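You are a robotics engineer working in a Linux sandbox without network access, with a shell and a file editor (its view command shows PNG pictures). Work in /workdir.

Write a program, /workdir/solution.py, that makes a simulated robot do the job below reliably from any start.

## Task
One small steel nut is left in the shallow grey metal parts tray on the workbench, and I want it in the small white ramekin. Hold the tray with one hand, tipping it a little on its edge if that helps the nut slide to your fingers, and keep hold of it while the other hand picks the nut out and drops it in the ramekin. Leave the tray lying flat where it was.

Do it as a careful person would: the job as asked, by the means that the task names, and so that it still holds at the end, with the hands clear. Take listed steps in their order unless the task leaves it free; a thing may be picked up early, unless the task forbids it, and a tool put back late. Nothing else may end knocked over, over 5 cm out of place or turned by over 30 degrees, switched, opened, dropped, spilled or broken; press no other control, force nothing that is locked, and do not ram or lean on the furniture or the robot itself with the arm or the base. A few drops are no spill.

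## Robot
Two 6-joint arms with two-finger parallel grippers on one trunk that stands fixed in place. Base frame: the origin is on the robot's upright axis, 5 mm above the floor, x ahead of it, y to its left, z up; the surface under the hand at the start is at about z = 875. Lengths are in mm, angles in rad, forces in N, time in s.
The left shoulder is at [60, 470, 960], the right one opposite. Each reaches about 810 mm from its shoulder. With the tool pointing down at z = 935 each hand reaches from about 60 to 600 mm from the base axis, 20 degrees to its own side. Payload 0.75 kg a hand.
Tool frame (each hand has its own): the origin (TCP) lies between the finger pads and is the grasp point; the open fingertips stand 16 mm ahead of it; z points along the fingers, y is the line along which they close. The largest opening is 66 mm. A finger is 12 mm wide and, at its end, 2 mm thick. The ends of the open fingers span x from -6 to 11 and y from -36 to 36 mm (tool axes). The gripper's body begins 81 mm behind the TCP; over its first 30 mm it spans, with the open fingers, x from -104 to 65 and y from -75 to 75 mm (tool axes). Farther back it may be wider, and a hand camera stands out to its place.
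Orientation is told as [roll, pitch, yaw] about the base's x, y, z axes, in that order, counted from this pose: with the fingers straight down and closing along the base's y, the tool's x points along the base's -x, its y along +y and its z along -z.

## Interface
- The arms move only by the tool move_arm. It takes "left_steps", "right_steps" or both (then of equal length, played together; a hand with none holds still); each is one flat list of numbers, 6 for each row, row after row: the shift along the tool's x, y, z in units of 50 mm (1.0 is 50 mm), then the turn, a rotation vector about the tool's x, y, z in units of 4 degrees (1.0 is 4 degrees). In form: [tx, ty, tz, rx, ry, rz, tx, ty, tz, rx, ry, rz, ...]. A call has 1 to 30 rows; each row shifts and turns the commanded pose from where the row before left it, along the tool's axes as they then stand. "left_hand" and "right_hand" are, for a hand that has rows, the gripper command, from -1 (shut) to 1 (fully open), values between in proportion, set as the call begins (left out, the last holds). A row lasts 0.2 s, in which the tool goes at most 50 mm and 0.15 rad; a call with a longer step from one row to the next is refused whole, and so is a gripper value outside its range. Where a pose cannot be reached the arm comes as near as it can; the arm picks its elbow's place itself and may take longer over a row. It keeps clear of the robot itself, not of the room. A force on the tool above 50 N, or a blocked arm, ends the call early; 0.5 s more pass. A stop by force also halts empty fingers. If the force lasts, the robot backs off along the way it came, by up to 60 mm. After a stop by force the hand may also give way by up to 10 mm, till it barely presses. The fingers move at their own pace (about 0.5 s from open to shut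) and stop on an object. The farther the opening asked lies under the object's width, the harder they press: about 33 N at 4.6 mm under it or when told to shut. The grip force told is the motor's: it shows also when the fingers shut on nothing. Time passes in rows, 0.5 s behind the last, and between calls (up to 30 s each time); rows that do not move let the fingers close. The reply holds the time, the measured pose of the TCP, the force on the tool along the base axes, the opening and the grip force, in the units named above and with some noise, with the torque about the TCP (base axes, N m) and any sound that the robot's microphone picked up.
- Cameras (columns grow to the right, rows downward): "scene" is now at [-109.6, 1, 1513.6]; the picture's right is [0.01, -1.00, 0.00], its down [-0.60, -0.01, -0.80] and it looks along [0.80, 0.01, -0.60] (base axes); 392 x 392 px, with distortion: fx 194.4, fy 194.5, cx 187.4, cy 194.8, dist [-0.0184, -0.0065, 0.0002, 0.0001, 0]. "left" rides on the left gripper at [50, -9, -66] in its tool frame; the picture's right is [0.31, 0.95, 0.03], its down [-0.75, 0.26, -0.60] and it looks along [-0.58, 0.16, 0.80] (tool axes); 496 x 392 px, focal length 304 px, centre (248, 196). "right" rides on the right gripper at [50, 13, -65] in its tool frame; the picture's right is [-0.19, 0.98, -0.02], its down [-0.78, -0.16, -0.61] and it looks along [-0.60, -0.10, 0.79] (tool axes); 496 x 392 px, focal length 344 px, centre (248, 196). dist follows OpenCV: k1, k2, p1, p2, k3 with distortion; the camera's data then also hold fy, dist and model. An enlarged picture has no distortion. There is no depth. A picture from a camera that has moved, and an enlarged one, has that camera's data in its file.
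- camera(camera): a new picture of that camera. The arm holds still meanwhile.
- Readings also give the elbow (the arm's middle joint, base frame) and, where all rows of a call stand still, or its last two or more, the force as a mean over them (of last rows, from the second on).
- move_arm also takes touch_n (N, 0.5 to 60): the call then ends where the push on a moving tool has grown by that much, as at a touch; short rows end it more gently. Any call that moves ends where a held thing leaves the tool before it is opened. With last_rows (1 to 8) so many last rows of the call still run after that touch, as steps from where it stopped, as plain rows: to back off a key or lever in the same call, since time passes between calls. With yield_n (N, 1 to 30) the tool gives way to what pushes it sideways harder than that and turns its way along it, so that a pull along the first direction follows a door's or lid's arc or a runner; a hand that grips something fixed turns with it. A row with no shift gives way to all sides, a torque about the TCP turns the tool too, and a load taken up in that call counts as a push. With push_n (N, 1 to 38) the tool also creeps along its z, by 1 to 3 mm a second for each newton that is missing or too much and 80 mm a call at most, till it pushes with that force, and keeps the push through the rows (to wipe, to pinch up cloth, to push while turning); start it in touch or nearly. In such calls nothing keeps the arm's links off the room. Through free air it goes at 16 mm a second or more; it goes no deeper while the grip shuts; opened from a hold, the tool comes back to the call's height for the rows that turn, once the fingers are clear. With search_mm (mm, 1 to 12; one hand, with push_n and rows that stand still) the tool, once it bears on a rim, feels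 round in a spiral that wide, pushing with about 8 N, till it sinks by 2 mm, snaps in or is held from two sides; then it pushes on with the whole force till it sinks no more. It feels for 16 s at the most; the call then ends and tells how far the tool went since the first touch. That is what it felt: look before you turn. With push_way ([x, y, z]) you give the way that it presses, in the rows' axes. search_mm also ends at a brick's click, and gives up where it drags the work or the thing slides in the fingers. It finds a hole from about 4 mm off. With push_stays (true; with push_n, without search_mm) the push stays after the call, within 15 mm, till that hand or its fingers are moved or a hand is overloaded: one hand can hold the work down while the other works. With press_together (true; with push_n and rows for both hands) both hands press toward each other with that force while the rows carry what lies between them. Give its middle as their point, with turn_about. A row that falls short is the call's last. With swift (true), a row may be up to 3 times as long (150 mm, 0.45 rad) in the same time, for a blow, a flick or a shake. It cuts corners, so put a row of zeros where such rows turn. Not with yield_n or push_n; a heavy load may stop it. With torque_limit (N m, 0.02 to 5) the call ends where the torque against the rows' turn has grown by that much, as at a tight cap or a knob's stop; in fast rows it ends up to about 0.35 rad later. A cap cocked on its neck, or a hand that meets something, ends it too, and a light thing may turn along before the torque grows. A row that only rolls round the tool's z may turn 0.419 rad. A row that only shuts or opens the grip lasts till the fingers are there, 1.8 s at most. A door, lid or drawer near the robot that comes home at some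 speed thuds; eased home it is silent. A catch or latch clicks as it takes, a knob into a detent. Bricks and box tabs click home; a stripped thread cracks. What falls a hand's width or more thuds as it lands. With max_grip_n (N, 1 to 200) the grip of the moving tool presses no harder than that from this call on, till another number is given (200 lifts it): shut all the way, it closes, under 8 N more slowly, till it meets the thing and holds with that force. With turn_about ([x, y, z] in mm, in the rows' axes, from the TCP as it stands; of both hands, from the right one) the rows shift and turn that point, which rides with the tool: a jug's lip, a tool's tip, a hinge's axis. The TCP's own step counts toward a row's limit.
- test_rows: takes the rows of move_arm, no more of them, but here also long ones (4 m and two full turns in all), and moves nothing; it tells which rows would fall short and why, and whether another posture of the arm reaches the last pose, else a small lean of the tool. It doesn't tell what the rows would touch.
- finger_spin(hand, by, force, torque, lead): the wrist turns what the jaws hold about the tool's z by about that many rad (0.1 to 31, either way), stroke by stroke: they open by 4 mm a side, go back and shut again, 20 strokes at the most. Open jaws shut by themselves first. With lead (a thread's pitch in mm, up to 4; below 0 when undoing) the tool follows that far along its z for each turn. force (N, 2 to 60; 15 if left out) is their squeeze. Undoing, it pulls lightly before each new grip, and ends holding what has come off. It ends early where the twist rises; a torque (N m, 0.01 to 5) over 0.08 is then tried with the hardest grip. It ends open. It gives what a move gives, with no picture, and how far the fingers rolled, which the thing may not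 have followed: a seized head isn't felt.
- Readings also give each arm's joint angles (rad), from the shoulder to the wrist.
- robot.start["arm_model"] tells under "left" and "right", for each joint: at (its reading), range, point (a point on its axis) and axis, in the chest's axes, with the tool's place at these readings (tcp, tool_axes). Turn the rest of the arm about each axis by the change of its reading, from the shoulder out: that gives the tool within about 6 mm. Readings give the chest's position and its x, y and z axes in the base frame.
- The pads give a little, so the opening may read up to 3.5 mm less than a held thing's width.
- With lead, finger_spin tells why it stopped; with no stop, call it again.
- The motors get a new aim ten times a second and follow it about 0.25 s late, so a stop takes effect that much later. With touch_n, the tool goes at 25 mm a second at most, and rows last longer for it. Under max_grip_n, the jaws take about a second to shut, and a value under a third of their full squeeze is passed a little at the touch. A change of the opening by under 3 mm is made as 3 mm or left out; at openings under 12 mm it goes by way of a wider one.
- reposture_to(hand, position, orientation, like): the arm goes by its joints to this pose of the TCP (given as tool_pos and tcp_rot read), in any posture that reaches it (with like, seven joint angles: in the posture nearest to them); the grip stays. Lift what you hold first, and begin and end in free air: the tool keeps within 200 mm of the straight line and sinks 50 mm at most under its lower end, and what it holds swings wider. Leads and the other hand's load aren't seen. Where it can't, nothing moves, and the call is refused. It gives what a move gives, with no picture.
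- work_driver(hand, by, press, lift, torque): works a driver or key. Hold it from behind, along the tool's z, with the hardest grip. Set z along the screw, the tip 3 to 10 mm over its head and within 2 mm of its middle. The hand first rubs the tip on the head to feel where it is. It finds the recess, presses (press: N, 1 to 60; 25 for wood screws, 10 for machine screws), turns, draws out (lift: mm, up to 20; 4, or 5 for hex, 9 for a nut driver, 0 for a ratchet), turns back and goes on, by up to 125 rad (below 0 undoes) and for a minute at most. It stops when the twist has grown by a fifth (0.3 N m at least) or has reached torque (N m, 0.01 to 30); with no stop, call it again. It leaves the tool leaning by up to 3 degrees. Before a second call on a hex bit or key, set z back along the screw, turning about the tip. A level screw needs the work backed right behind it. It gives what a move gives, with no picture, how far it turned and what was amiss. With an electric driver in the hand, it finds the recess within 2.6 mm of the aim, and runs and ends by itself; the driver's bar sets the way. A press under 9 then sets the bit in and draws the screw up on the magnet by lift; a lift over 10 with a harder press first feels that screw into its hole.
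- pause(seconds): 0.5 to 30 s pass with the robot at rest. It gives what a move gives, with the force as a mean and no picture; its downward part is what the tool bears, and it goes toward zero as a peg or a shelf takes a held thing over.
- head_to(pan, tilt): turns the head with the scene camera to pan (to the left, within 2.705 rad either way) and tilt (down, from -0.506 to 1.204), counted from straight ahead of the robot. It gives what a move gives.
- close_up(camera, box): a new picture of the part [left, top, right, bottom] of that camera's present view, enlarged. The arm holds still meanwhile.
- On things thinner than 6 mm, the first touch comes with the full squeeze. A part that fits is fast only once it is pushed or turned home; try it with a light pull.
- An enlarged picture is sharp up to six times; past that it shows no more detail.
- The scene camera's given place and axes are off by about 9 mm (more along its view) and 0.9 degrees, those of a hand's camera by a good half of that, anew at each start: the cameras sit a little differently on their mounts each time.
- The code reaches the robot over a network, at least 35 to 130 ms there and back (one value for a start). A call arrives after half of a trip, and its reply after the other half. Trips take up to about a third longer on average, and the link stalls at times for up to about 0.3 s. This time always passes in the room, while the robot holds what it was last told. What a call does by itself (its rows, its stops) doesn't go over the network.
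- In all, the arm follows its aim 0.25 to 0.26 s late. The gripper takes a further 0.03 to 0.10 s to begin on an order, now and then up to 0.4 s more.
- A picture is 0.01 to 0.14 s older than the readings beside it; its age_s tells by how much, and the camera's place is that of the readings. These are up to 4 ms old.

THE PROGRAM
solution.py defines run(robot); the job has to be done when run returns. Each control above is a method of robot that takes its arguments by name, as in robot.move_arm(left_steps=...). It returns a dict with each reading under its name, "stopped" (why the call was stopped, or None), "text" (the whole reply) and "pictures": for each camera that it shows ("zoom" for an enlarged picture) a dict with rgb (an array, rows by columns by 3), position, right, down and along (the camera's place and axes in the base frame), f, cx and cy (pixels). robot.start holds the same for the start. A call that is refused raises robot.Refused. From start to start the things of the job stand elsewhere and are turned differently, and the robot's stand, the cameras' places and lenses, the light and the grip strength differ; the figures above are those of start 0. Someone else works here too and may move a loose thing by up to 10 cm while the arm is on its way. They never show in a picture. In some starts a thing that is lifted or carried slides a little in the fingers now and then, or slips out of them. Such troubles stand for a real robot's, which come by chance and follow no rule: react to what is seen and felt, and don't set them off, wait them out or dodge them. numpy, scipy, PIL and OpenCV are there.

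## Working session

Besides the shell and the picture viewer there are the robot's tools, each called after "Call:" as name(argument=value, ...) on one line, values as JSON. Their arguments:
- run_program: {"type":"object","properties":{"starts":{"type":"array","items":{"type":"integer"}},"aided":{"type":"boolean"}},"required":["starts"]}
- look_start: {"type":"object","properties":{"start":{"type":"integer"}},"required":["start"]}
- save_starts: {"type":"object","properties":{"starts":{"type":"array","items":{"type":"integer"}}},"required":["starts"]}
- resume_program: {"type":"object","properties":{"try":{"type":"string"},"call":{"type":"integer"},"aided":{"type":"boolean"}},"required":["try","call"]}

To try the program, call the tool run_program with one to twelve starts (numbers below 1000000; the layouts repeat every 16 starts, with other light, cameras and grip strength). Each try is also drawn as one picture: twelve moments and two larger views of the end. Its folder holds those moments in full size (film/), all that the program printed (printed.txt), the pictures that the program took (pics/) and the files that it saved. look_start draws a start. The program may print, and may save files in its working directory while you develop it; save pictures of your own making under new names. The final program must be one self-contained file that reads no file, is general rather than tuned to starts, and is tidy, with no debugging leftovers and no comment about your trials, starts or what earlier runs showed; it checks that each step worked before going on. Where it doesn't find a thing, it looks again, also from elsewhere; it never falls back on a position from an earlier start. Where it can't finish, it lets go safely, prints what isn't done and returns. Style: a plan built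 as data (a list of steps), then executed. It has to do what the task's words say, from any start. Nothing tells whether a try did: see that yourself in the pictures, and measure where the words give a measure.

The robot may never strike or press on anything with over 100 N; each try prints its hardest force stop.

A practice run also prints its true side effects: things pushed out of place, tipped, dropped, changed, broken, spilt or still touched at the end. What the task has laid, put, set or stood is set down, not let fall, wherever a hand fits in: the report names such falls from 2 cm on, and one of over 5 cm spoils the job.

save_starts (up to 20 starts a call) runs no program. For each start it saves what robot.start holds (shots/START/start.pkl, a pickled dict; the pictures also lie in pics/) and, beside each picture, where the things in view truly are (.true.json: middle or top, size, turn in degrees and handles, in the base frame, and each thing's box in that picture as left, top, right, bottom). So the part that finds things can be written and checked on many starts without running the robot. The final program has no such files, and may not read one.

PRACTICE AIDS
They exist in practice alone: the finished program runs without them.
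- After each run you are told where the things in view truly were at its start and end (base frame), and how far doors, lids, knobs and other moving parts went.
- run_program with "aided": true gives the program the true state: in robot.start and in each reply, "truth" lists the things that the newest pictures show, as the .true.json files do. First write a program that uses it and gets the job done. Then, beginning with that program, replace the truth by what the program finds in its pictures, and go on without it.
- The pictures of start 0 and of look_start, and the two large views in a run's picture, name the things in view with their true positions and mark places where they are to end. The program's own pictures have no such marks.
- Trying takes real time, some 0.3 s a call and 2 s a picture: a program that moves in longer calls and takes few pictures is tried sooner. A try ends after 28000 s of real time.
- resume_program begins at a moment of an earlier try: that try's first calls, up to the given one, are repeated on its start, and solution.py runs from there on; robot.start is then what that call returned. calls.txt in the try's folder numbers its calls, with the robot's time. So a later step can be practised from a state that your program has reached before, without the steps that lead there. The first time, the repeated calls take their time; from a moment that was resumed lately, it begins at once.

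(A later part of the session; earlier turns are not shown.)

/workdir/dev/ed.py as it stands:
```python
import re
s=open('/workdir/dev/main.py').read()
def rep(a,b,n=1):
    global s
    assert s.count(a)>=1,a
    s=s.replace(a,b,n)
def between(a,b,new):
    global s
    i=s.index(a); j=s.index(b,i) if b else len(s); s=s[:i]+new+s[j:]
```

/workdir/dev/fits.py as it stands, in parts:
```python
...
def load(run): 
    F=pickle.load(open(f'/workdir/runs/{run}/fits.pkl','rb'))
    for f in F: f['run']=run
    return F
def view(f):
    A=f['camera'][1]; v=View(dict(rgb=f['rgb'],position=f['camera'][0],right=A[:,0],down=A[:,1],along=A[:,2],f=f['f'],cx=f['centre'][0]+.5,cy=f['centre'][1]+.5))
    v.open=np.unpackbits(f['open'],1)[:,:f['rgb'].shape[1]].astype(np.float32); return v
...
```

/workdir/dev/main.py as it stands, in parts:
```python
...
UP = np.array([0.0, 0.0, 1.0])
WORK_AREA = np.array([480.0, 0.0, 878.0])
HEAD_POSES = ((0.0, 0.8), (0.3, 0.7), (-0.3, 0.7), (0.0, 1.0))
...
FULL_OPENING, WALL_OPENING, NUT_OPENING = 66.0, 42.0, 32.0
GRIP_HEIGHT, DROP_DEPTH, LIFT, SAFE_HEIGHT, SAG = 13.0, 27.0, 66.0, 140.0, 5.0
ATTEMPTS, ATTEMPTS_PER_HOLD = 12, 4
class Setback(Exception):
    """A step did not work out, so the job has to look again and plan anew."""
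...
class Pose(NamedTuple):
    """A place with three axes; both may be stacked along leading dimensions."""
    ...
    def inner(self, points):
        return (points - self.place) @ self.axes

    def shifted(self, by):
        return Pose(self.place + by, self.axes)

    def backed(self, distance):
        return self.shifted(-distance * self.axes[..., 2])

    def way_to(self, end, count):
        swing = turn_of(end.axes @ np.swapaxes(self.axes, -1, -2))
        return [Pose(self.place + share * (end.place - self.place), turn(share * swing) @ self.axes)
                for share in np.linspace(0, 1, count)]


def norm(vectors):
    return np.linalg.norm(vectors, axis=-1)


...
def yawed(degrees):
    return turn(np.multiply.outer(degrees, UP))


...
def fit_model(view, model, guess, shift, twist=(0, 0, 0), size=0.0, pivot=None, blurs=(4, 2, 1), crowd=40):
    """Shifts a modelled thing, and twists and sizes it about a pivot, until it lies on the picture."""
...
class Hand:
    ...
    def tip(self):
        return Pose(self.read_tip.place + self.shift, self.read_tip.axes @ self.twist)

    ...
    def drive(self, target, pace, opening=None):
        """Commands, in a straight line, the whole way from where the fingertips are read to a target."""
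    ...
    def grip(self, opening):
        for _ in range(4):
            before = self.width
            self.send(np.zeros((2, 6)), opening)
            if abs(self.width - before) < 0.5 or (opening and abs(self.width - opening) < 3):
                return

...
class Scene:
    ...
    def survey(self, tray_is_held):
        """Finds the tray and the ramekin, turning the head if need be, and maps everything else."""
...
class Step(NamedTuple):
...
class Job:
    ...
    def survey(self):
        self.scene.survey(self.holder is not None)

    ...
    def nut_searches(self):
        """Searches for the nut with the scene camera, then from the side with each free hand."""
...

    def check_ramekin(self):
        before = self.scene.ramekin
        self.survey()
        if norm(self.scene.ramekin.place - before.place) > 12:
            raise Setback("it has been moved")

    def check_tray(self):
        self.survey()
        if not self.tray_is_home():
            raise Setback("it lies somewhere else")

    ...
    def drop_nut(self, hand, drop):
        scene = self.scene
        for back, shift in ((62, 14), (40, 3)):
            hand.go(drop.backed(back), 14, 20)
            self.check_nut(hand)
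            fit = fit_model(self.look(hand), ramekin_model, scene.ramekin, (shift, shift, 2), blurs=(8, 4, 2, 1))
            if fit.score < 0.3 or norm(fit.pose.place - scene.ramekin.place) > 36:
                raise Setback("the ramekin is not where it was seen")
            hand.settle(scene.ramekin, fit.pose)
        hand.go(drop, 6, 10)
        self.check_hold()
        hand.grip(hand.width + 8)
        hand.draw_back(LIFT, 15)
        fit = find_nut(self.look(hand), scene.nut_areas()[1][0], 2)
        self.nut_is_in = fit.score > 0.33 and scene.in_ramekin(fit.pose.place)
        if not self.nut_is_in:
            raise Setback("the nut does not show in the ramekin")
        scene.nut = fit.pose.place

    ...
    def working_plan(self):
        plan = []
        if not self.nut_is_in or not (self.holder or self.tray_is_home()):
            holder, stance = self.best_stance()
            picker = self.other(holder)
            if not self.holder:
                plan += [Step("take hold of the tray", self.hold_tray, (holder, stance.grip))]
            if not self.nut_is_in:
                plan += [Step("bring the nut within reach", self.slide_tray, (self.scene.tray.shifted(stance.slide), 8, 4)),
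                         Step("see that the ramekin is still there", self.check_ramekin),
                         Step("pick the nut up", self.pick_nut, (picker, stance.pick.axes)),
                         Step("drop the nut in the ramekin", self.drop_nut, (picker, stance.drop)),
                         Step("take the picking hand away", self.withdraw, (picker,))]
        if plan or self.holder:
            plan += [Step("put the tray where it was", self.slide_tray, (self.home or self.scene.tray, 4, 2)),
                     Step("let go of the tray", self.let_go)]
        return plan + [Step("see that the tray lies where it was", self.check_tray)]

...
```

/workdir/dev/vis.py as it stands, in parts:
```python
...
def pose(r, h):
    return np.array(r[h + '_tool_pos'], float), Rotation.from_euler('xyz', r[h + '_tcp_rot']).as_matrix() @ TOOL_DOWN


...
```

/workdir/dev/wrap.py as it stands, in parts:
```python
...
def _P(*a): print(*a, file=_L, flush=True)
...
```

Call:
run_program(starts=[209,300,301,302,303,304,305,306,307,308,309,310])

```text
start 209: the program ran to its end; ended at 78 s after 59 calls; force stops 0; side effects: none; picture: runs/011_start209/film.png
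truly, at the start (base frame, mm): bolt tray middle [530.0, 27.0, 896.0], turned -89.0 degrees; steel nut middle [529.0, 57.0, 888.0], turned -89.0 degrees; ramekin middle [424.0, 186.0, 902.0], turned -169.0 degrees; tin of beeswax middle [342.0, -88.0, 891.0], turned -91.0 degrees; empty ginger beer can middle [399.0, 359.0, 938.0], turned -66.0 degrees; boot brush middle [378.0, -239.0, 901.0], turned -49.0 degrees; empty lemonade can middle [302.0, 481.0, 938.0], turned -73.0 degrees; can crusher ram middle [525.0, 529.0, 1058.0], slid to -0.0 (shut 0.0, open 122.0); empty tonic can middle [356.0, 572.0, 938.0], turned -94.0 degrees; rubber boot middle [468.0, -454.0, 1067.0], turned -77.0 degrees; can crusher lever middle [571.0, 495.0, 1244.0], turned to -0.0 degrees (shut 0.0, open 115.0)
truly, at the end (base frame, mm): bolt tray middle [533.0, 28.0, 896.0], turned -89.0 degrees; steel nut middle [427.0, 177.0, 889.0], turned -58.0 degrees; ramekin middle [422.0, 185.0, 902.0], turned -167.0 degrees; can crusher lever middle [571.0, 495.0, 1244.0], turned to -0.0 degrees (shut 0.0, open 115.0); rubber boot middle [468.0, -454.0, 1067.0], turned -77.0 degrees; empty ginger beer can middle [399.0, 359.0, 938.0], turned -66.0 degrees
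truly, parts that move: can crusher ram slides from 0 (shut) to 122 (open) mm: -0 at the start, -0 to -0 on the way, -0 at the end; can crusher lever turns from 0 (shut) to 115 (open) degrees: -0 at the start, -0 to -0 on the way, -0 at the end
Done: the nut is in the ramekin and the tray lies where it was.

start 300: the simulator could not run this start; take another

start 301: the program ran to its end; ended at 84 s after 60 calls; force stops 0; side effects: none; picture: runs/011_start301/film.png
truly, at the start (base frame, mm): bolt tray middle [568.0, 32.0, 886.0], turned -85.0 degrees; steel nut middle [566.0, 62.0, 879.0], turned -85.0 degrees; ramekin middle [330.0, 147.0, 892.0], turned 97.0 degrees; tin of beeswax middle [412.0, -111.0, 881.0], turned -108.0 degrees; empty ginger beer can middle [406.0, 305.0, 929.0], turned -135.0 degrees; empty lemonade can middle [346.0, 416.0, 929.0], turned -106.0 degrees; boot brush middle [450.0, -234.0, 891.0], turned -45.0 degrees; can crusher ram middle [526.0, 532.0, 1049.0], slid to -0.0 (shut 0.0, open 122.0); can crusher lever middle [575.0, 502.0, 1234.0], turned to -0.0 degrees (shut 0.0, open 115.0)
truly, at the end (base frame, mm): bolt tray middle [570.0, 36.0, 886.0], turned -84.0 degrees; steel nut middle [330.0, 141.0, 880.0], turned -61.0 degrees; ramekin middle [330.0, 147.0, 892.0], turned 97.0 degrees
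truly, parts that move: can crusher ram slides from 0 (shut) to 122 (open) mm: -0 at the start, -0 to -0 on the way, -0 at the end; can crusher lever turns from 0 (shut) to 115 (open) degrees: -0 at the start, -0 to -0 on the way, -0 at the end
Done: the nut is in the ramekin and the tray lies where it was.

start 302: the program ran to its end; ended at 141 s after 121 calls; force stops 0; side effects: none; picture: runs/011_start302/film.png
truly, at the start (base frame, mm): bolt tray middle [517.0, 4.0, 898.0], turned -92.0 degrees; steel nut middle [518.0, 34.0, 891.0], turned -92.0 degrees; ramekin middle [343.0, 110.0, 904.0], turned 104.0 degrees; empty ginger beer can middle [359.0, 327.0, 941.0], turned -49.0 degrees; tin of beeswax middle [375.0, -94.0, 893.0], turned -147.0 degrees; boot brush middle [355.0, -214.0, 903.0], turned -118.0 degrees; empty lemonade can middle [353.0, 460.0, 941.0], turned -123.0 degrees; rubber boot middle [456.0, -477.0, 1069.0], turned -57.0 degrees; can crusher ram middle [537.0, 505.0, 1061.0], slid to -0.0 (shut 0.0, open 122.0); can crusher lever middle [581.0, 469.0, 1246.0], turned to -0.0 degrees (shut 0.0, open 115.0); empty tonic can middle [297.0, 609.0, 941.0], turned -85.0 degrees
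truly, at the end (base frame, mm): bolt tray middle [516.0, 5.0, 898.0], turned -91.0 degrees; steel nut middle [349.0, 102.0, 892.0], turned -83.0 degrees; ramekin middle [342.0, 115.0, 904.0], turned 101.0 degrees; can crusher lever middle [581.0, 469.0, 1246.0], turned to -0.0 degrees (shut 0.0, open 115.0)
truly, parts that move: can crusher ram slides from 0 (shut) to 122 (open) mm: -0 at the start, -0 to -0 on the way, -0 at the end; can crusher lever turns from 0 (shut) to 115 (open) degrees: -0 at the start, -0 to -0 on the way, -0 at the end
Setback: could not pick the nut up: the nut is not where it was seen.
Setback: could not pick the nut up: the nut is not in the fingers.
Done: the nut is in the ramekin and the tray lies where it was.

start 303: the program ran to its end; ended at 92 s after 68 calls; force stops 0; side effects: none; picture: runs/011_start303/film.png
truly, at the start (base frame, mm): bolt tray middle [593.0, -123.0, 891.0], turned -84.0 degrees; ramekin middle [405.0, 35.0, 897.0], turned 136.0 degrees; empty ginger beer can middle [436.0, 193.0, 933.0], turned -52.0 degrees; empty lemonade can middle [348.0, 287.0, 933.0], turned -91.0 degrees; rubber boot middle [501.0, -604.0, 1062.0], turned -64.0 degrees; can crusher ram middle [541.0, 376.0, 1053.0], slid to -0.0 (shut 0.0, open 122.0); empty tonic can middle [356.0, 459.0, 933.0], turned -105.0 degrees; can crusher lever middle [590.0, 346.0, 1238.0], turned to -0.0 degrees (shut 0.0, open 115.0); tin of beeswax middle [422.0, -270.0, 886.0], turned -112.0 degrees
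truly, at the end (base frame, mm): bolt tray middle [592.0, -123.0, 891.0], turned -83.0 degrees; steel nut middle [412.0, 31.0, 884.0], turned -108.0 degrees; ramekin middle [405.0, 35.0, 897.0], turned 136.0 degrees; can crusher lever middle [590.0, 346.0, 1238.0], turned to -0.0 degrees (shut 0.0, open 115.0); empty lemonade can middle [348.0, 287.0, 933.0], turned -91.0 degrees; can crusher ram middle [541.0, 376.0, 1053.0], slid to -0.0 (shut 0.0, open 122.0)
truly, parts that move: can crusher ram slides from 0 (shut) to 122 (open) mm: -0 at the start, -0 to -0 on the way, -0 at the end; can crusher lever turns from 0 (shut) to 115 (open) degrees: -0 at the start, -0 to -0 on the way, -0 at the end
Setback: could not drop the nut in the ramekin: stopped in row 5 (left hand): the held thing left the tool; the commanded pose is now the measured one.
Done: the nut is in the ramekin and the tray lies where it was.

start 304: the program ran to its end; ended at 86 s after 67 calls; force stops 0; side effects: none; picture: runs/011_start304/film.png
truly, at the start (base frame, mm): bolt tray middle [574.0, -62.0, 890.0], turned -97.0 degrees; steel nut middle [578.0, -32.0, 882.0], turned -97.0 degrees; ramekin middle [421.0, 35.0, 896.0], turned 176.0 degrees; tin of beeswax middle [396.0, -154.0, 885.0], turned -92.0 degrees; boot brush middle [393.0, -283.0, 895.0], turned -87.0 degrees; empty ginger beer can middle [419.0, 344.0, 932.0], turned -141.0 degrees; empty lemonade can middle [414.0, 441.0, 932.0], turned -72.0 degrees; rubber boot middle [361.0, -525.0, 1061.0], turned -112.0 degrees
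truly, at the end (base frame, mm): bolt tray middle [573.0, -62.0, 890.0], turned -96.0 degrees; steel nut middle [427.0, 29.0, 883.0], turned -107.0 degrees; ramekin middle [421.0, 35.0, 896.0], turned 176.0 degrees
truly, parts that move: can crusher ram slides from 0 (shut) to 122 (open) mm: -0 at the start, -0 to -0 on the way, -0 at the end; can crusher lever turns from 0 (shut) to 115 (open) degrees: -0 at the start, -0 to -0 on the way, -0 at the end
Done: the nut is in the ramekin and the tray lies where it was.

start 305: the program ran to its end; ended at 75 s after 58 calls; force stops 0; side effects: none; picture: runs/011_start305/film.png
truly, at the start (base frame, mm): bolt tray middle [530.0, 27.0, 896.0], turned -89.0 degrees; steel nut middle [529.0, 57.0, 888.0], turned -89.0 degrees; ramekin middle [424.0, 186.0, 902.0], turned -169.0 degrees; tin of beeswax middle [342.0, -88.0, 891.0], turned -91.0 degrees; empty ginger beer can middle [399.0, 359.0, 938.0], turned -66.0 degrees; boot brush middle [378.0, -239.0, 901.0], turned -49.0 degrees; empty lemonade can middle [302.0, 481.0, 938.0], turned -73.0 degrees; can crusher ram middle [525.0, 529.0, 1058.0], slid to -0.0 (shut 0.0, open 122.0); rubber boot middle [468.0, -454.0, 1067.0], turned -77.0 degrees; empty tonic can middle [356.0, 572.0, 938.0], turned -94.0 degrees; can crusher lever middle [571.0, 495.0, 1244.0], turned to -0.0 degrees (shut 0.0, open 115.0)
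truly, at the end (base frame, mm): bolt tray middle [532.0, 27.0, 896.0], turned -89.0 degrees; steel nut middle [426.0, 181.0, 889.0], turned -65.0 degrees; ramekin middle [423.0, 185.0, 902.0], turned -168.0 degrees
truly, parts that move: can crusher ram slides from 0 (shut) to 122 (open) mm: -0 at the start, -0 to -0 on the way, -0 at the end; can crusher lever turns from 0 (shut) to 115 (open) degrees: -0 at the start, -0 to -0 on the way, -0 at the end
Done: the nut is in the ramekin and the tray lies where it was.

start 306: the program ran to its end; ended at 76 s after 60 calls; force stops 0; side effects: none; picture: runs/011_start306/film.png
truly, at the start (base frame, mm): bolt tray middle [534.0, 28.0, 893.0], turned -92.0 degrees; steel nut middle [535.0, 58.0, 885.0], turned -92.0 degrees; ramekin middle [358.0, 154.0, 899.0], turned -42.0 degrees; empty ginger beer can middle [307.0, 369.0, 935.0], turned -40.0 degrees; tin of beeswax middle [342.0, -100.0, 888.0], turned -85.0 degrees; boot brush middle [352.0, -249.0, 898.0], turned -41.0 degrees; empty lemonade can middle [386.0, 537.0, 935.0], turned -116.0 degrees; can crusher ram middle [554.0, 529.0, 1055.0], slid to -0.0 (shut 0.0, open 122.0); rubber boot middle [406.0, -406.0, 1064.0], turned -127.0 degrees; can crusher lever middle [599.0, 493.0, 1240.0], turned to -0.0 degrees (shut 0.0, open 115.0); empty tonic can middle [360.0, 653.0, 935.0], turned -123.0 degrees
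truly, at the end (base frame, mm): bolt tray middle [534.0, 28.0, 893.0], turned -92.0 degrees; steel nut middle [360.0, 145.0, 886.0], turned -94.0 degrees; ramekin middle [358.0, 154.0, 899.0], turned -42.0 degrees; rubber boot middle [406.0, -406.0, 1064.0], turned -127.0 degrees; empty ginger beer can middle [307.0, 369.0, 935.0], turned -40.0 degrees
truly, parts that move: can crusher ram slides from 0 (shut) to 122 (open) mm: -0 at the start, -0 to -0 on the way, -0 at the end; can crusher lever turns from 0 (shut) to 115 (open) degrees: -0 at the start, -0 to -0 on the way, -0 at the end
Done: the nut is in the ramekin and the tray lies where it was.

start 307: the program ran to its end; ended at 85 s after 66 calls; force stops 0; side effects: none; picture: runs/011_start307/film.png
truly, at the start (base frame, mm): bolt tray middle [546.0, -97.0, 896.0], turned -85.0 degrees; steel nut middle [544.0, -67.0, 889.0], turned -85.0 degrees; ramekin middle [383.0, 76.0, 902.0], turned 111.0 degrees; empty ginger beer can middle [277.0, 234.0, 939.0], turned -90.0 degrees; tin of beeswax middle [372.0, -237.0, 891.0], turned -106.0 degrees; empty lemonade can middle [347.0, 331.0, 939.0], turned -128.0 degrees; boot brush middle [401.0, -386.0, 901.0], turned -63.0 degrees; can crusher ram middle [511.0, 403.0, 1059.0], slid to -0.0 (shut 0.0, open 122.0); rubber boot middle [510.0, -569.0, 1067.0], turned -46.0 degrees; can crusher lever middle [559.0, 372.0, 1244.0], turned to -0.0 degrees (shut 0.0, open 115.0); empty tonic can middle [276.0, 491.0, 939.0], turned -93.0 degrees
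truly, at the end (base frame, mm): bolt tray middle [547.0, -96.0, 896.0], turned -85.0 degrees; steel nut middle [384.0, 71.0, 890.0], turned -88.0 degrees; ramekin middle [383.0, 76.0, 902.0], turned 111.0 degrees; can crusher lever middle [559.0, 372.0, 1244.0], turned to -0.0 degrees (shut 0.0, open 115.0); empty ginger beer can middle [277.0, 234.0, 939.0], turned -90.0 degrees; can crusher ram middle [511.0, 403.0, 1059.0], slid to -0.0 (shut 0.0, open 122.0); empty lemonade can middle [347.0, 331.0, 939.0], turned -128.0 degrees
truly, parts that move: can crusher ram slides from 0 (shut) to 122 (open) mm: -0 at the start, -0 to -0 on the way, -0 at the end; can crusher lever turns from 0 (shut) to 115 (open) degrees: -0 at the start, -0 to -0 on the way, -0 at the end
Done: the nut is in the ramekin and the tray lies where it was.

start 308: the program ran to its end; ended at 87 s after 67 calls; force stops 0; side effects: none; picture: runs/011_start308/film.png
truly, at the start (base frame, mm): bolt tray middle [613.0, -165.0, 890.0], turned -96.0 degrees; steel nut middle [616.0, -135.0, 882.0], turned -96.0 degrees; ramekin middle [517.0, 50.0, 896.0], turned 38.0 degrees; tin of beeswax middle [445.0, -300.0, 885.0], turned -41.0 degrees; empty ginger beer can middle [521.0, 198.0, 932.0], turned -92.0 degrees; boot brush middle [426.0, -405.0, 895.0], turned -100.0 degrees; empty lemonade can middle [491.0, 323.0, 932.0], turned -63.0 degrees; rubber boot middle [411.0, -609.0, 1061.0], turned -115.0 degrees; empty tonic can middle [495.0, 446.0, 932.0], turned -62.0 degrees
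truly, at the end (base frame, mm): bolt tray middle [613.0, -163.0, 890.0], turned -96.0 degrees; steel nut middle [521.0, 46.0, 883.0], turned -84.0 degrees; ramekin middle [517.0, 50.0, 896.0], turned 38.0 degrees
truly, parts that move: can crusher ram slides from 0 (shut) to 122 (open) mm: -0 at the start, -0 to -0 on the way, -0 at the end; can crusher lever turns from 0 (shut) to 115 (open) degrees: -0 at the start, -0 to -0 on the way, -0 at the end
Done: the nut is in the ramekin and the tray lies where it was.

start 309: the program ran to its end; ended at 77 s after 57 calls; force stops 0; side effects: none; picture: runs/011_start309/film.png
truly, at the start (base frame, mm): bolt tray middle [489.0, 9.0, 891.0], turned -90.0 degrees; steel nut middle [489.0, 39.0, 883.0], turned -90.0 degrees; ramekin middle [418.0, 208.0, 897.0], turned -168.0 degrees; empty ginger beer can middle [340.0, 343.0, 934.0], turned -124.0 degrees; tin of beeswax middle [330.0, -112.0, 886.0], turned -52.0 degrees; empty lemonade can middle [261.0, 451.0, 934.0], turned -132.0 degrees; boot brush middle [342.0, -242.0, 896.0], turned -59.0 degrees; can crusher ram middle [496.0, 510.0, 1054.0], slid to -0.0 (shut 0.0, open 122.0); can crusher lever middle [542.0, 475.0, 1239.0], turned to -0.0 degrees (shut 0.0, open 115.0); empty tonic can middle [356.0, 558.0, 934.0], turned -65.0 degrees; rubber boot middle [366.0, -479.0, 1062.0], turned -63.0 degrees
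truly, at the end (base frame, mm): bolt tray middle [492.0, 8.0, 891.0], turned -92.0 degrees; steel nut middle [423.0, 202.0, 884.0], turned -66.0 degrees; ramekin middle [418.0, 208.0, 897.0], turned -168.0 degrees; can crusher lever middle [542.0, 475.0, 1239.0], turned to -0.0 degrees (shut 0.0, open 115.0)
truly, parts that move: can crusher ram slides from 0 (shut) to 122 (open) mm: -0 at the start, -0 to -0 on the way, -0 at the end; can crusher lever turns from 0 (shut) to 115 (open) degrees: -0 at the start, -0 to -0 on the way, -0 at the end
Done: the nut is in the ramekin and the tray lies where it was.

start 310: the program ran to its end; ended at 78 s after 58 calls; force stops 0; side effects: none; picture: runs/011_start310/film.png
truly, at the start (base frame, mm): bolt tray middle [528.0, 40.0, 899.0], turned -92.0 degrees; steel nut middle [529.0, 70.0, 891.0], turned -92.0 degrees; ramekin middle [311.0, 141.0, 905.0], turned -162.0 degrees; tin of beeswax middle [388.0, -83.0, 894.0], turned -97.0 degrees; empty ginger beer can middle [304.0, 396.0, 941.0], turned -103.0 degrees; boot brush middle [351.0, -221.0, 904.0], turned -81.0 degrees; empty lemonade can middle [307.0, 499.0, 941.0], turned -113.0 degrees; rubber boot middle [444.0, -404.0, 1070.0], turned -110.0 degrees; can crusher ram middle [548.0, 541.0, 1062.0], slid to -0.0 (shut 0.0, open 122.0); empty tonic can middle [405.0, 590.0, 941.0], turned -49.0 degrees; can crusher lever middle [593.0, 505.0, 1247.0], turned to -0.0 degrees (shut 0.0, open 115.0)
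truly, at the end (base frame, mm): bolt tray middle [529.0, 43.0, 899.0], turned -92.0 degrees; steel nut middle [316.0, 130.0, 892.0], turned -90.0 degrees; ramekin middle [311.0, 141.0, 905.0], turned -162.0 degrees; rubber boot middle [444.0, -404.0, 1070.0], turned -110.0 degrees; empty ginger beer can middle [304.0, 396.0, 941.0], turned -103.0 degrees
truly, parts that move: can crusher ram slides from 0 (shut) to 122 (open) mm: -0 at the start, -0 to -0 on the way, -0 at the end; can crusher lever turns from 0 (shut) to 115 (open) degrees: -0 at the start, -0 to -0 on the way, -0 at the end
Done: the nut is in the ramekin and the tray lies where it was.
```

```bash
cd /workdir; grep -v "lambda\|tray_model" runs/011_start302/log.txt | awk '/STEP pick/{c=1} /STEP put/{c=0} c' | grep -v "ramekin_model 0.[0-9]* \[[^]]* 0\. \]" | cut -c1-140; echo; awk '/STEP drop/{c=1} /STEP put/{c=0} c' runs/011_start303/log.txt | grep -v "ramekin_model 0.[0-9]* \[[^]]* 0\. \]" | cut -c1-140; echo;  awk '/STEP drop/{c=1} /STEP put/{c=0} c' runs/011_start209/log.txt | cut -c1-140
```

```text
STEP pick the nut up
    #23 left to [ 461.2   86.1 1021.9] err [-1.2 -3.2  9.7] F [-19.  17. -11.] w 65.9 d 589
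        shift [ 3.3 -9.1 -4.5] twist [-3.6 -0.7  1.2]
    #25 left to [514.2  61.2 959.4] err [1.1 1.  4.8] F [ 2. -2.  6.] w 32.0 d 575
    #26 nut [0.57, 0.11, 0.09, 0.09, 0.08, 0.57, 0.12, 0.1] [528.8  33.4 883.7]
    #27 left to [520.4  48.8 927.1] err [2.3 1.7 0.2] F [ 3. -2.  6.] w 32.0 d 574
    #28 nut [0.59, 0.12, 0.13, 0.07, 0.06, 0.11, 0.08, 0.09] [528.7  34.2 883.7]
    #29 left to [524.9  41.  904.1] err [-2.2  0.3 -4.9] F [-20.  16.  -2.] w 32.0 d 576
    #30 nut [0.01, 0.01, 0.03, 0.02, 0.02, 0.02, 0.01, 0.02] [523.1  42.3 883.7]
SETBACK could not pick the nut up: the nut is not where it was seen
STEP clear the view
    #31 left to [522.7  41.2 921.2] err [-0.5 -0.5 -9.6] F [-14.  11.  -6.] w 32.0 d 581
    #32 left to [513.8  57.8 945.7] err [  1.1  -3.2 -12.2] F [ 23. -18.   2.] w 32.0 d 575
    #33 left to [ 503.1   65.4 1019.7] err [-0.7  1.2 -4.5] F [ 0.  0. -6.] w 32.0 d 593
    #34 left to [ 237.8  216.1 1340. ] err [-10.5   7.8   6.2] F [ 2. -1. -8.] w 32.0 d 526
STEP find the tray and the ramekin
STEP find the nut
    #38 nut [0.63, 0.1, 0.12, 0.06, 0.14, 0.05, 0.06, 0.05] [562.2  79.  883.7]
  STANCE right [-13.4 -99.1  11. ] -1/21 slide [-56.9  78.3   0. ] pick -84/4 drop -21/24 tray [528.1   3.5 879.7] ram [348.  109.7 879.7]
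STEP bring the nut within reach
    #40 right to [451.2 -16.3 890.7] err [ 4.3 -4.  -0.5] F [-12. -22.   1.] w 2.6 d 577
STEP see that the ramekin is still there
STEP pick the nut up
    #45 left to [ 447.6  178.8 1022.1] err [-3.5  1.3  8. ] F [-15.  10.  -7.] w 65.9 d 535
        shift [ 3.9 -5.6 -8.7] twist [-4.   0.8  2.2]
    #47 left to [511.8 157.4 963.9] err [ 0.3 -3.  -0.6] F [-24.  16.  -9.] w 32.0 d 592
    #48 nut [0.42, 0.1, 0.06, 0.07, 0.03, 0.11, 0.04, 0.02] [527.1 146.7 883.7]
    #49 left to [526.8 150.1 929. ] err [-0.5  1.9  0.9] F [-17.  10.  -2.] w 32.0 d 595
    #50 nut [0.46, 0.1, 0.08, 0.11, 0.09, 0.02, 0.02, 0.46] [527.4 147.2 883.7]
    #51 left to [527.2 148.7 904.1] err [ 3.5 -0.2  2.1] F [ 3. -2.  5.] w 32.0 d 588
    #52 nut [0.49, 0.14, 0.14, 0.09, 0.04, 0.02, 0.15, 0.27] [526.7 147.8 883.7]
    #53 left to [526.7 147.8 878.1] err [ 2.3 -1.1 16.3] F [11. -5. 22.] w 31.0 d 581
    #54 nut [0.58, 0.12, 0.11, 0.18, 0.59, 0.09, 0.05, 0.59] [525.7 154.4 883.7]
    #55 left to [529.  146.7 906.1] err [ -3.2   1.1 -21. ] F [-23.  16.  -4.] w 32.0 d 585
    #56 left to [527.4 151.2 933.9] err [ -1.3  -1.6 -18.3] F [-7.  2. -7.] w 32.0 d 594
    #57 left to [515.1 167.1 963.9] err [ 2.6 -1.6 -0.9] F [ 27. -17.   6.] w 32.0 d 593
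    #58 nut [0.43, 0.12, 0.08, 0.11, 0.05, 0.06, 0.07, 0.18] [525.9 151.5 883.7]
    #59 left to [525.6 154.8 929. ] err [-2.1  4.5 20.5] F [-14.  10.  -2.] w 32.0 d 593
    #60 left to [525.6 154.8 929. ] err [-0.8 -0.6 -0.5] F [-20.  13.  -4.] w 32.0 d 593
    #61 nut [0.49, 0.12, 0.09, 0.12, 0.07, 0.03, 0.04, 0.18] [526.6 151.8 883.7]
    #62 left to [526.5 153.3 904.1] err [ 2.1 -1.2  3.5] F [ 3. -2.  6.] w 32.0 d 589
    #63 nut [0.49, 0.12, 0.12, 0.12, 0.22, 0.1, 0.03, 0.15] [526.2 153.1 883.7]
    #64 left to [526.2 153.1 878.1] err [0.6 0.3 2.8] F [ 14. -10.  16.] w 31.4 d 580
    #65 left to [526.2 153.1 872.1] err [ 0.7 -0.3  7.8] F [-1.  1. 13.] w 31.4 d 578
    #66 nut [0.57, 0.18, 0.14, 0.19, 0.57, 0.24, 0.08, 0.09] [526.2 152.8 883.7]
SETBACK could not pick the nut up: the nut is not in the fingers
STEP clear the view
    #69 left to [527.1 153.1 902.6] err [ -2.    0.7 -12.9] F [-24.  15.  -4.] w 0.0 d 582
    #70 left to [524.5 159.6 945.7] err [ -1.7  -1.6 -16.7] F [ 19. -12.   3.] w 0.0 d 594
    #71 left to [ 488.   181.5 1019.7] err [ 0.7 -1.1 -4.2] F [ 1. -1. -7.] w 0.0 d 593
    #72 left to [ 237.8  216.1 1340. ] err [-13.9   5.9   3.7] F [ 1. -0. -5.] w 0.0 d 533
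STEP find the tray and the ramekin
STEP find the nut
    #76 nut [0.64, 0.13, 0.11, 0.07, 0.19, 0.1, 0.09, 0.09] [524.8 145.2 883.7]
  STANCE right [-12.8 -98.6  10.6] -2/21 slide [-2.9 -0.2  0. ] pick -77/10 drop -47/27 tray [476.4  77.7 879.7] ram [347.8 109.7 879.7]
STEP bring the nut within reach
STEP see that the ramekin is still there
STEP pick the nut up
    #81 left to [ 434.4  175.1 1022. ] err [ 1.1 -3.7 12.2] F [-15.  10.  -8.] w 65.8 d 530
        shift [ 4.9 -5.9 -6.3] twist [-3.5  0.4  2.1]
    #83 left to [521.6 158.9 963.4] err [ 2.4  0.6 -0.5] F [-23.  12.  -8.] w 31.7 d 579
    #84 nut [0.45, 0.11, 0.1, 0.12, 0.12, 0.08, 0.08, 0.46] [525.9 145.1 883.7]
    #85 left to [524.  152.8 928.9] err [ 3.3 -0.2  4.4] F [ 4. -1.  6.] w 31.7 d 573
    #86 nut [0.47, 0.16, 0.13, 0.11, 0.16, 0.08, 0.09, 0.07] [525.9 145.9 883.7]
    #87 left to [525.1 149.3 904.3] err [-0.   0.2  0.5] F [ 4. -0.  6.] w 31.7 d 566
    #88 nut [0.5, 0.2, 0.16, 0.5, 0.08, 0.07, 0.06, 0.07] [525.7 146.6 883.7]
    #89 left to [525.7 146.6 878.6] err [ 1.8 -0.9  8.7] F [10. -4. 20.] w 31.0 d 561
    #90 nut [0.6, 0.17, 0.1, 0.14, 0.17, 0.61, 0.06, 0.1] [527.  148.4 883.7]
    #93 left to [526.8 145.7 903. ] err [ -3.1   1.2 -14.4] F [-18.  12.  -4.] w 16.6 d 564
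    #94 left to [523.4 157.3 945.9] err [ -1.9  -1.2 -19.8] F [ 6. -4. -6.] w 16.6 d 572
    #95 left to [523.4 157.3 945.9] err [ 0.9 -0.3  4.2] F [ 27. -15.   5.] w 16.6 d 572
STEP drop the nut in the ramekin
    #96 left to [336.8 121.4 952.8] err [2. 1. 4.] F [ 11. -12.   1.] w 16.6 d 391
    #97 fit ramekin_model 0.53 [  1.7   9.5 -10.4] [0. 0. 0.]
        shift [  3.2 -15.4   1.4] twist [-3.5  0.4  2.1]
    #98 left to [343.7 114.  933.3] err [-0.8 -1.6 15.3] F [ 1. -2.  6.] w 16.6 d 381
    #99 left to [343.7 114.  933.3] err [ 0.2 -0.5 -0.5] F [-0. -1.  5.] w 16.6 d 380
    #100 fit ramekin_model 0.33 [ 2.8 -3.7 -0. ] [0. 0. 0.]
        shift [  0.3 -11.7   1.4] twist [-3.5  0.4  2.1]
    #101 left to [356.3 100.6 897.8] err [-3.1  2.9 -2.2] F [-8.  9.  4.] w 16.6 d 385
    #103 left to [354.  102.7 916.5] err [ -1.8   1.6 -17.8] F [  0.  -1. -10.] w 24.6 d 392
    #104 left to [333.6 124.6 953.4] err [ 4.1 -2.6  5.6] F [ 10. -11.  -1.] w 24.6 d 386
    #105 nut [0.46, 0.11, 0.12, 0.11, 0.12, 0.07, 0.46, 0.13] [352.3 105.8 884.7]
STEP take the picking hand away
    #106 left to [ 337.8  122.  1019.7] err [-3.5  2.2 -5.2] F [ 1. -1. -9.] w 24.6 d 415
    #107 left to [ 237.8  216.1 1340. ] err [-3.7  4.9  3.6] F [ 0. -4. -8.] w 24.6 d 519

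STEP drop the nut in the ramekin
    #40 left to [382.6  31.  965.6] err [ 2.2 -0.9  2.8] F [ 13. -17.  -1.] w 13.5 d 516
    #41 fit ramekin_model 0.51 [-1.1  1.1  0.8] [0. 0. 0.]
        shift [-11.3 -12.7  13.7] twist [ 0.  -0.1  0.1]
    #42 left to [388.1  26.2 944.8] err [-2.9 -0.2 17.5] F [ 3. -5.  5.] w 13.5 d 512
    #43 left to [388.1  26.2 944.8] err [-2.4 -0.6  4.8] F [-0. -0.  6.] w 13.5 d 512
    #44 fit ramekin_model 0.51 [ 0.7  0.1 -0.6] [0. 0. 0.]
        shift [-12.  -12.9  14.3] twist [ 0.  -0.1  0.1]
    !! ['stopped in row 5 (left hand): the held thing left the tool; the commanded pose is now the measured one']
    #45 left to [398.1  17.5 907.1] err [-1.2  2.3 -3.8] F [-1.  2.  0.] w 0.0 d 514
SETBACK could not drop the nut in the ramekin: stopped in row 5 (left hand): the held thing left the tool; the commanded pose is now the mea
STEP clear the view
    #46 left to [397.   19.8 925.3] err [ -1.    2.9 -14.5] F [-2.  3. -7.] w 0.0 d 519
    #47 left to [383.3  31.5 956.6] err [ 3.9 -2.   1.7] F [ 14. -17.  -0.] w 0.0 d 515
    #48 left to [ 387.2   29.5 1030.6] err [-1.9  2.4 -4.7] F [ 0. -0. -8.] w 0.0 d 544
    #49 left to [ 237.8  216.1 1340. ] err [-7.   7.3  7.1] F [-1. -3. -9.] w 0.0 d 510
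STEP find the tray and the ramekin
    #51 fit tray_model 0.48 [ 1.4 -0.2  0. ] [ 0.   0.  -0.6]
STEP find the nut
    #53 nut [0.16, 0.16, 0.14, 0.15, 0.15, 0.11, 0.13, 0.13] [466.3  19.  894.6]
    #54 nut [0.53, 0.53, 0.15, 0.53, 0.14, 0.08, 0.53, 0.07] [398.7  19.8 895.6]

STEP drop the nut in the ramekin
    #38 left to [400.2 191.8 970.4] err [2.3 0.2 7.8] F [ 16. -11.   2.] w 14.5 d 419
    #39 fit ramekin_model 0.57 [-1.  -0.8 -1.6] [0. 0. 0.]
        shift [-9.3 -1.8 11. ] twist [-1.7  2.1 -2.8]
    #40 left to [406.7 187.5 949.8] err [-1.1  0.8 17.1] F [ 3. -0.  7.] w 14.5 d 412
    #41 left to [406.7 187.5 949.8] err [-1.7  1.1 -3. ] F [-8.  8. -2.] w 14.5 d 412
    #42 fit ramekin_model 0.39 [ 0.  -0.1 -1.2] [0. 0. 0.]
        shift [-9.3 -1.7 12.2] twist [-1.7  2.1 -2.8]
    #43 left to [418.4 179.8 912.3] err [-3.1 -0.5 -3.2] F [-13.  10.   1.] w 14.5 d 412
    #45 left to [416.  178.4 931.2] err [ -1.2   2.  -15.8] F [ -1.   1. -10.] w 22.5 d 420
    #46 left to [397.5 191.  971.3] err [ 4.  -1.9  3.4] F [ 14. -10.  -1.] w 22.5 d 420
    #47 nut [0.54, 0.57, 0.15, 0.11, 0.15, 0.11, 0.12, 0.08] [415.4 175.3 900.6]
STEP take the picking hand away
    #48 left to [ 401.6  189.1 1035.6] err [-2.8  2.  -4.9] F [ 2. -0. -8.] w 22.5 d 450
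    #49 left to [ 237.8  216.1 1340. ] err [-4.4  1.3  1.3] F [ 4.  0. -9.] w 22.5 d 504
```

```bash
cd /workdir/dev; python fits.py 0.8 011_start302:38n,41,76n,46,54n,66n,90n,100; sed -n '66,68p' ../runs/011_start302/calls.txt | cut -c1-200
```

```text
66 80.6 s camera
67 82.0 s move_arm
68 83.0 s move_arm
```

View /workdir/m.png

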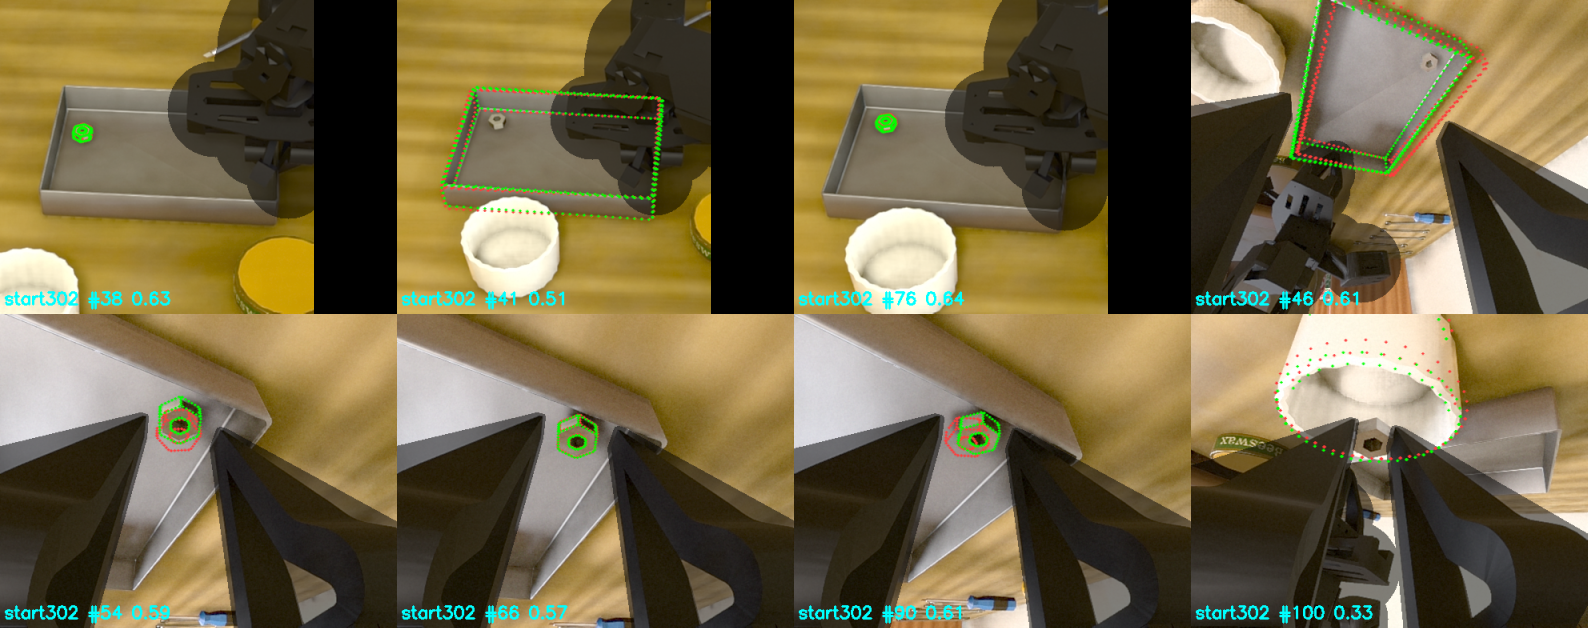

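```bash
cd /workdir/dev; cat > e5.py <<'E'
exec(open('ed.py').read())
rep("SAG = 13.0, 27.0,","SAG = 13.0, 24.0,")
rep("hand.grip(hand.width + 8)","hand.grip(hand.width + 7)")
rep("[480.0, 0.0, 878.0]","[480.0, 0.0, 875.0]")
between('''    def check_ramekin(self''','''    def check_tray(self''','''    def check_things(self):
        scene, ramekin = self.scene, self.scene.ramekin
        self.survey()
        if norm(scene.ramekin.place - ramekin.place) > 12:
            raise Setback("the ramekin has moved")
        fit = next(self.nut_searches())
        if fit.score > 0.4 and norm(fit.pose.place - scene.nut) > 7:
            raise Setback("the nut has moved")

''')
rep('Step("see that the ramekin is still there", self.check_ramekin)','Step("find the things as planned", self.check_things)')
open('main.py','w').write(s)
E
python e5.py
cat > hook_drop.py <<'E'

_dn = Job.drop_nut; _first = [1]
def _drop(s, hand, drop):
    if _first.pop() if _first else 0:
        rng = np.random.default_rng(int(abs(s.home.place[0]) * 1000)); k = rng.integers(3, 15)
        hand.drive(hand.tip.way_to(drop.backed(62), 20)[k], 20); _P("PROBE lets go at", s.scene.tray.inner(hand.tip.place), hand.tip.place); hand.grip(32)
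        raise Setback("probe")
    _dn(s, hand, drop)
Job.drop_nut = _drop
E
cat > t15.py <<'E'
from fits import *
import glob,os
rng=np.random.default_rng(0); A={14:[],3:[]}; B={14:[],3:[]}
for r in [os.path.basename(r) for r in sorted(glob.glob('/workdir/runs/01[01]_*')) if os.path.exists(r+'/fits.pkl')]:
    for f in load(r):
        if f['name']=='ramekin_model' and f['camera'][0][2]<1400:
            k=3 if f['a'][0][0]==3 else 14; A[k].append(f['score']); v=view(f); p=Pose(*f['pose'])
            for d in (25,50,90):
                x=fit_model(v,ramekin_model,p.shifted(yawed(rng.uniform(0,360))@[d,0,0]),(k,k,2),**f['k'])
                if norm(x.pose.place-p.place)>8: B[k].append(x.score)
np.set_printoptions(precision=2)
for k in A: print(k,np.sort(A[k])[:8],np.sort(B[k])[-8:])
E
python t15.py; cd ..; cat dev/main.py dev/wrap.py dev/hook_drop.py > solution.py
```

```text
14 [0.43 0.45 0.48 0.48 0.48 0.49 0.49 0.51] [0.1  0.1  0.11 0.12 0.13 0.13 0.14 0.17]
3 [0.33 0.38 0.39 0.39 0.41 0.41 0.43 0.45] [0.08 0.08 0.08 0.1  0.1  0.12 0.18 0.18]
```

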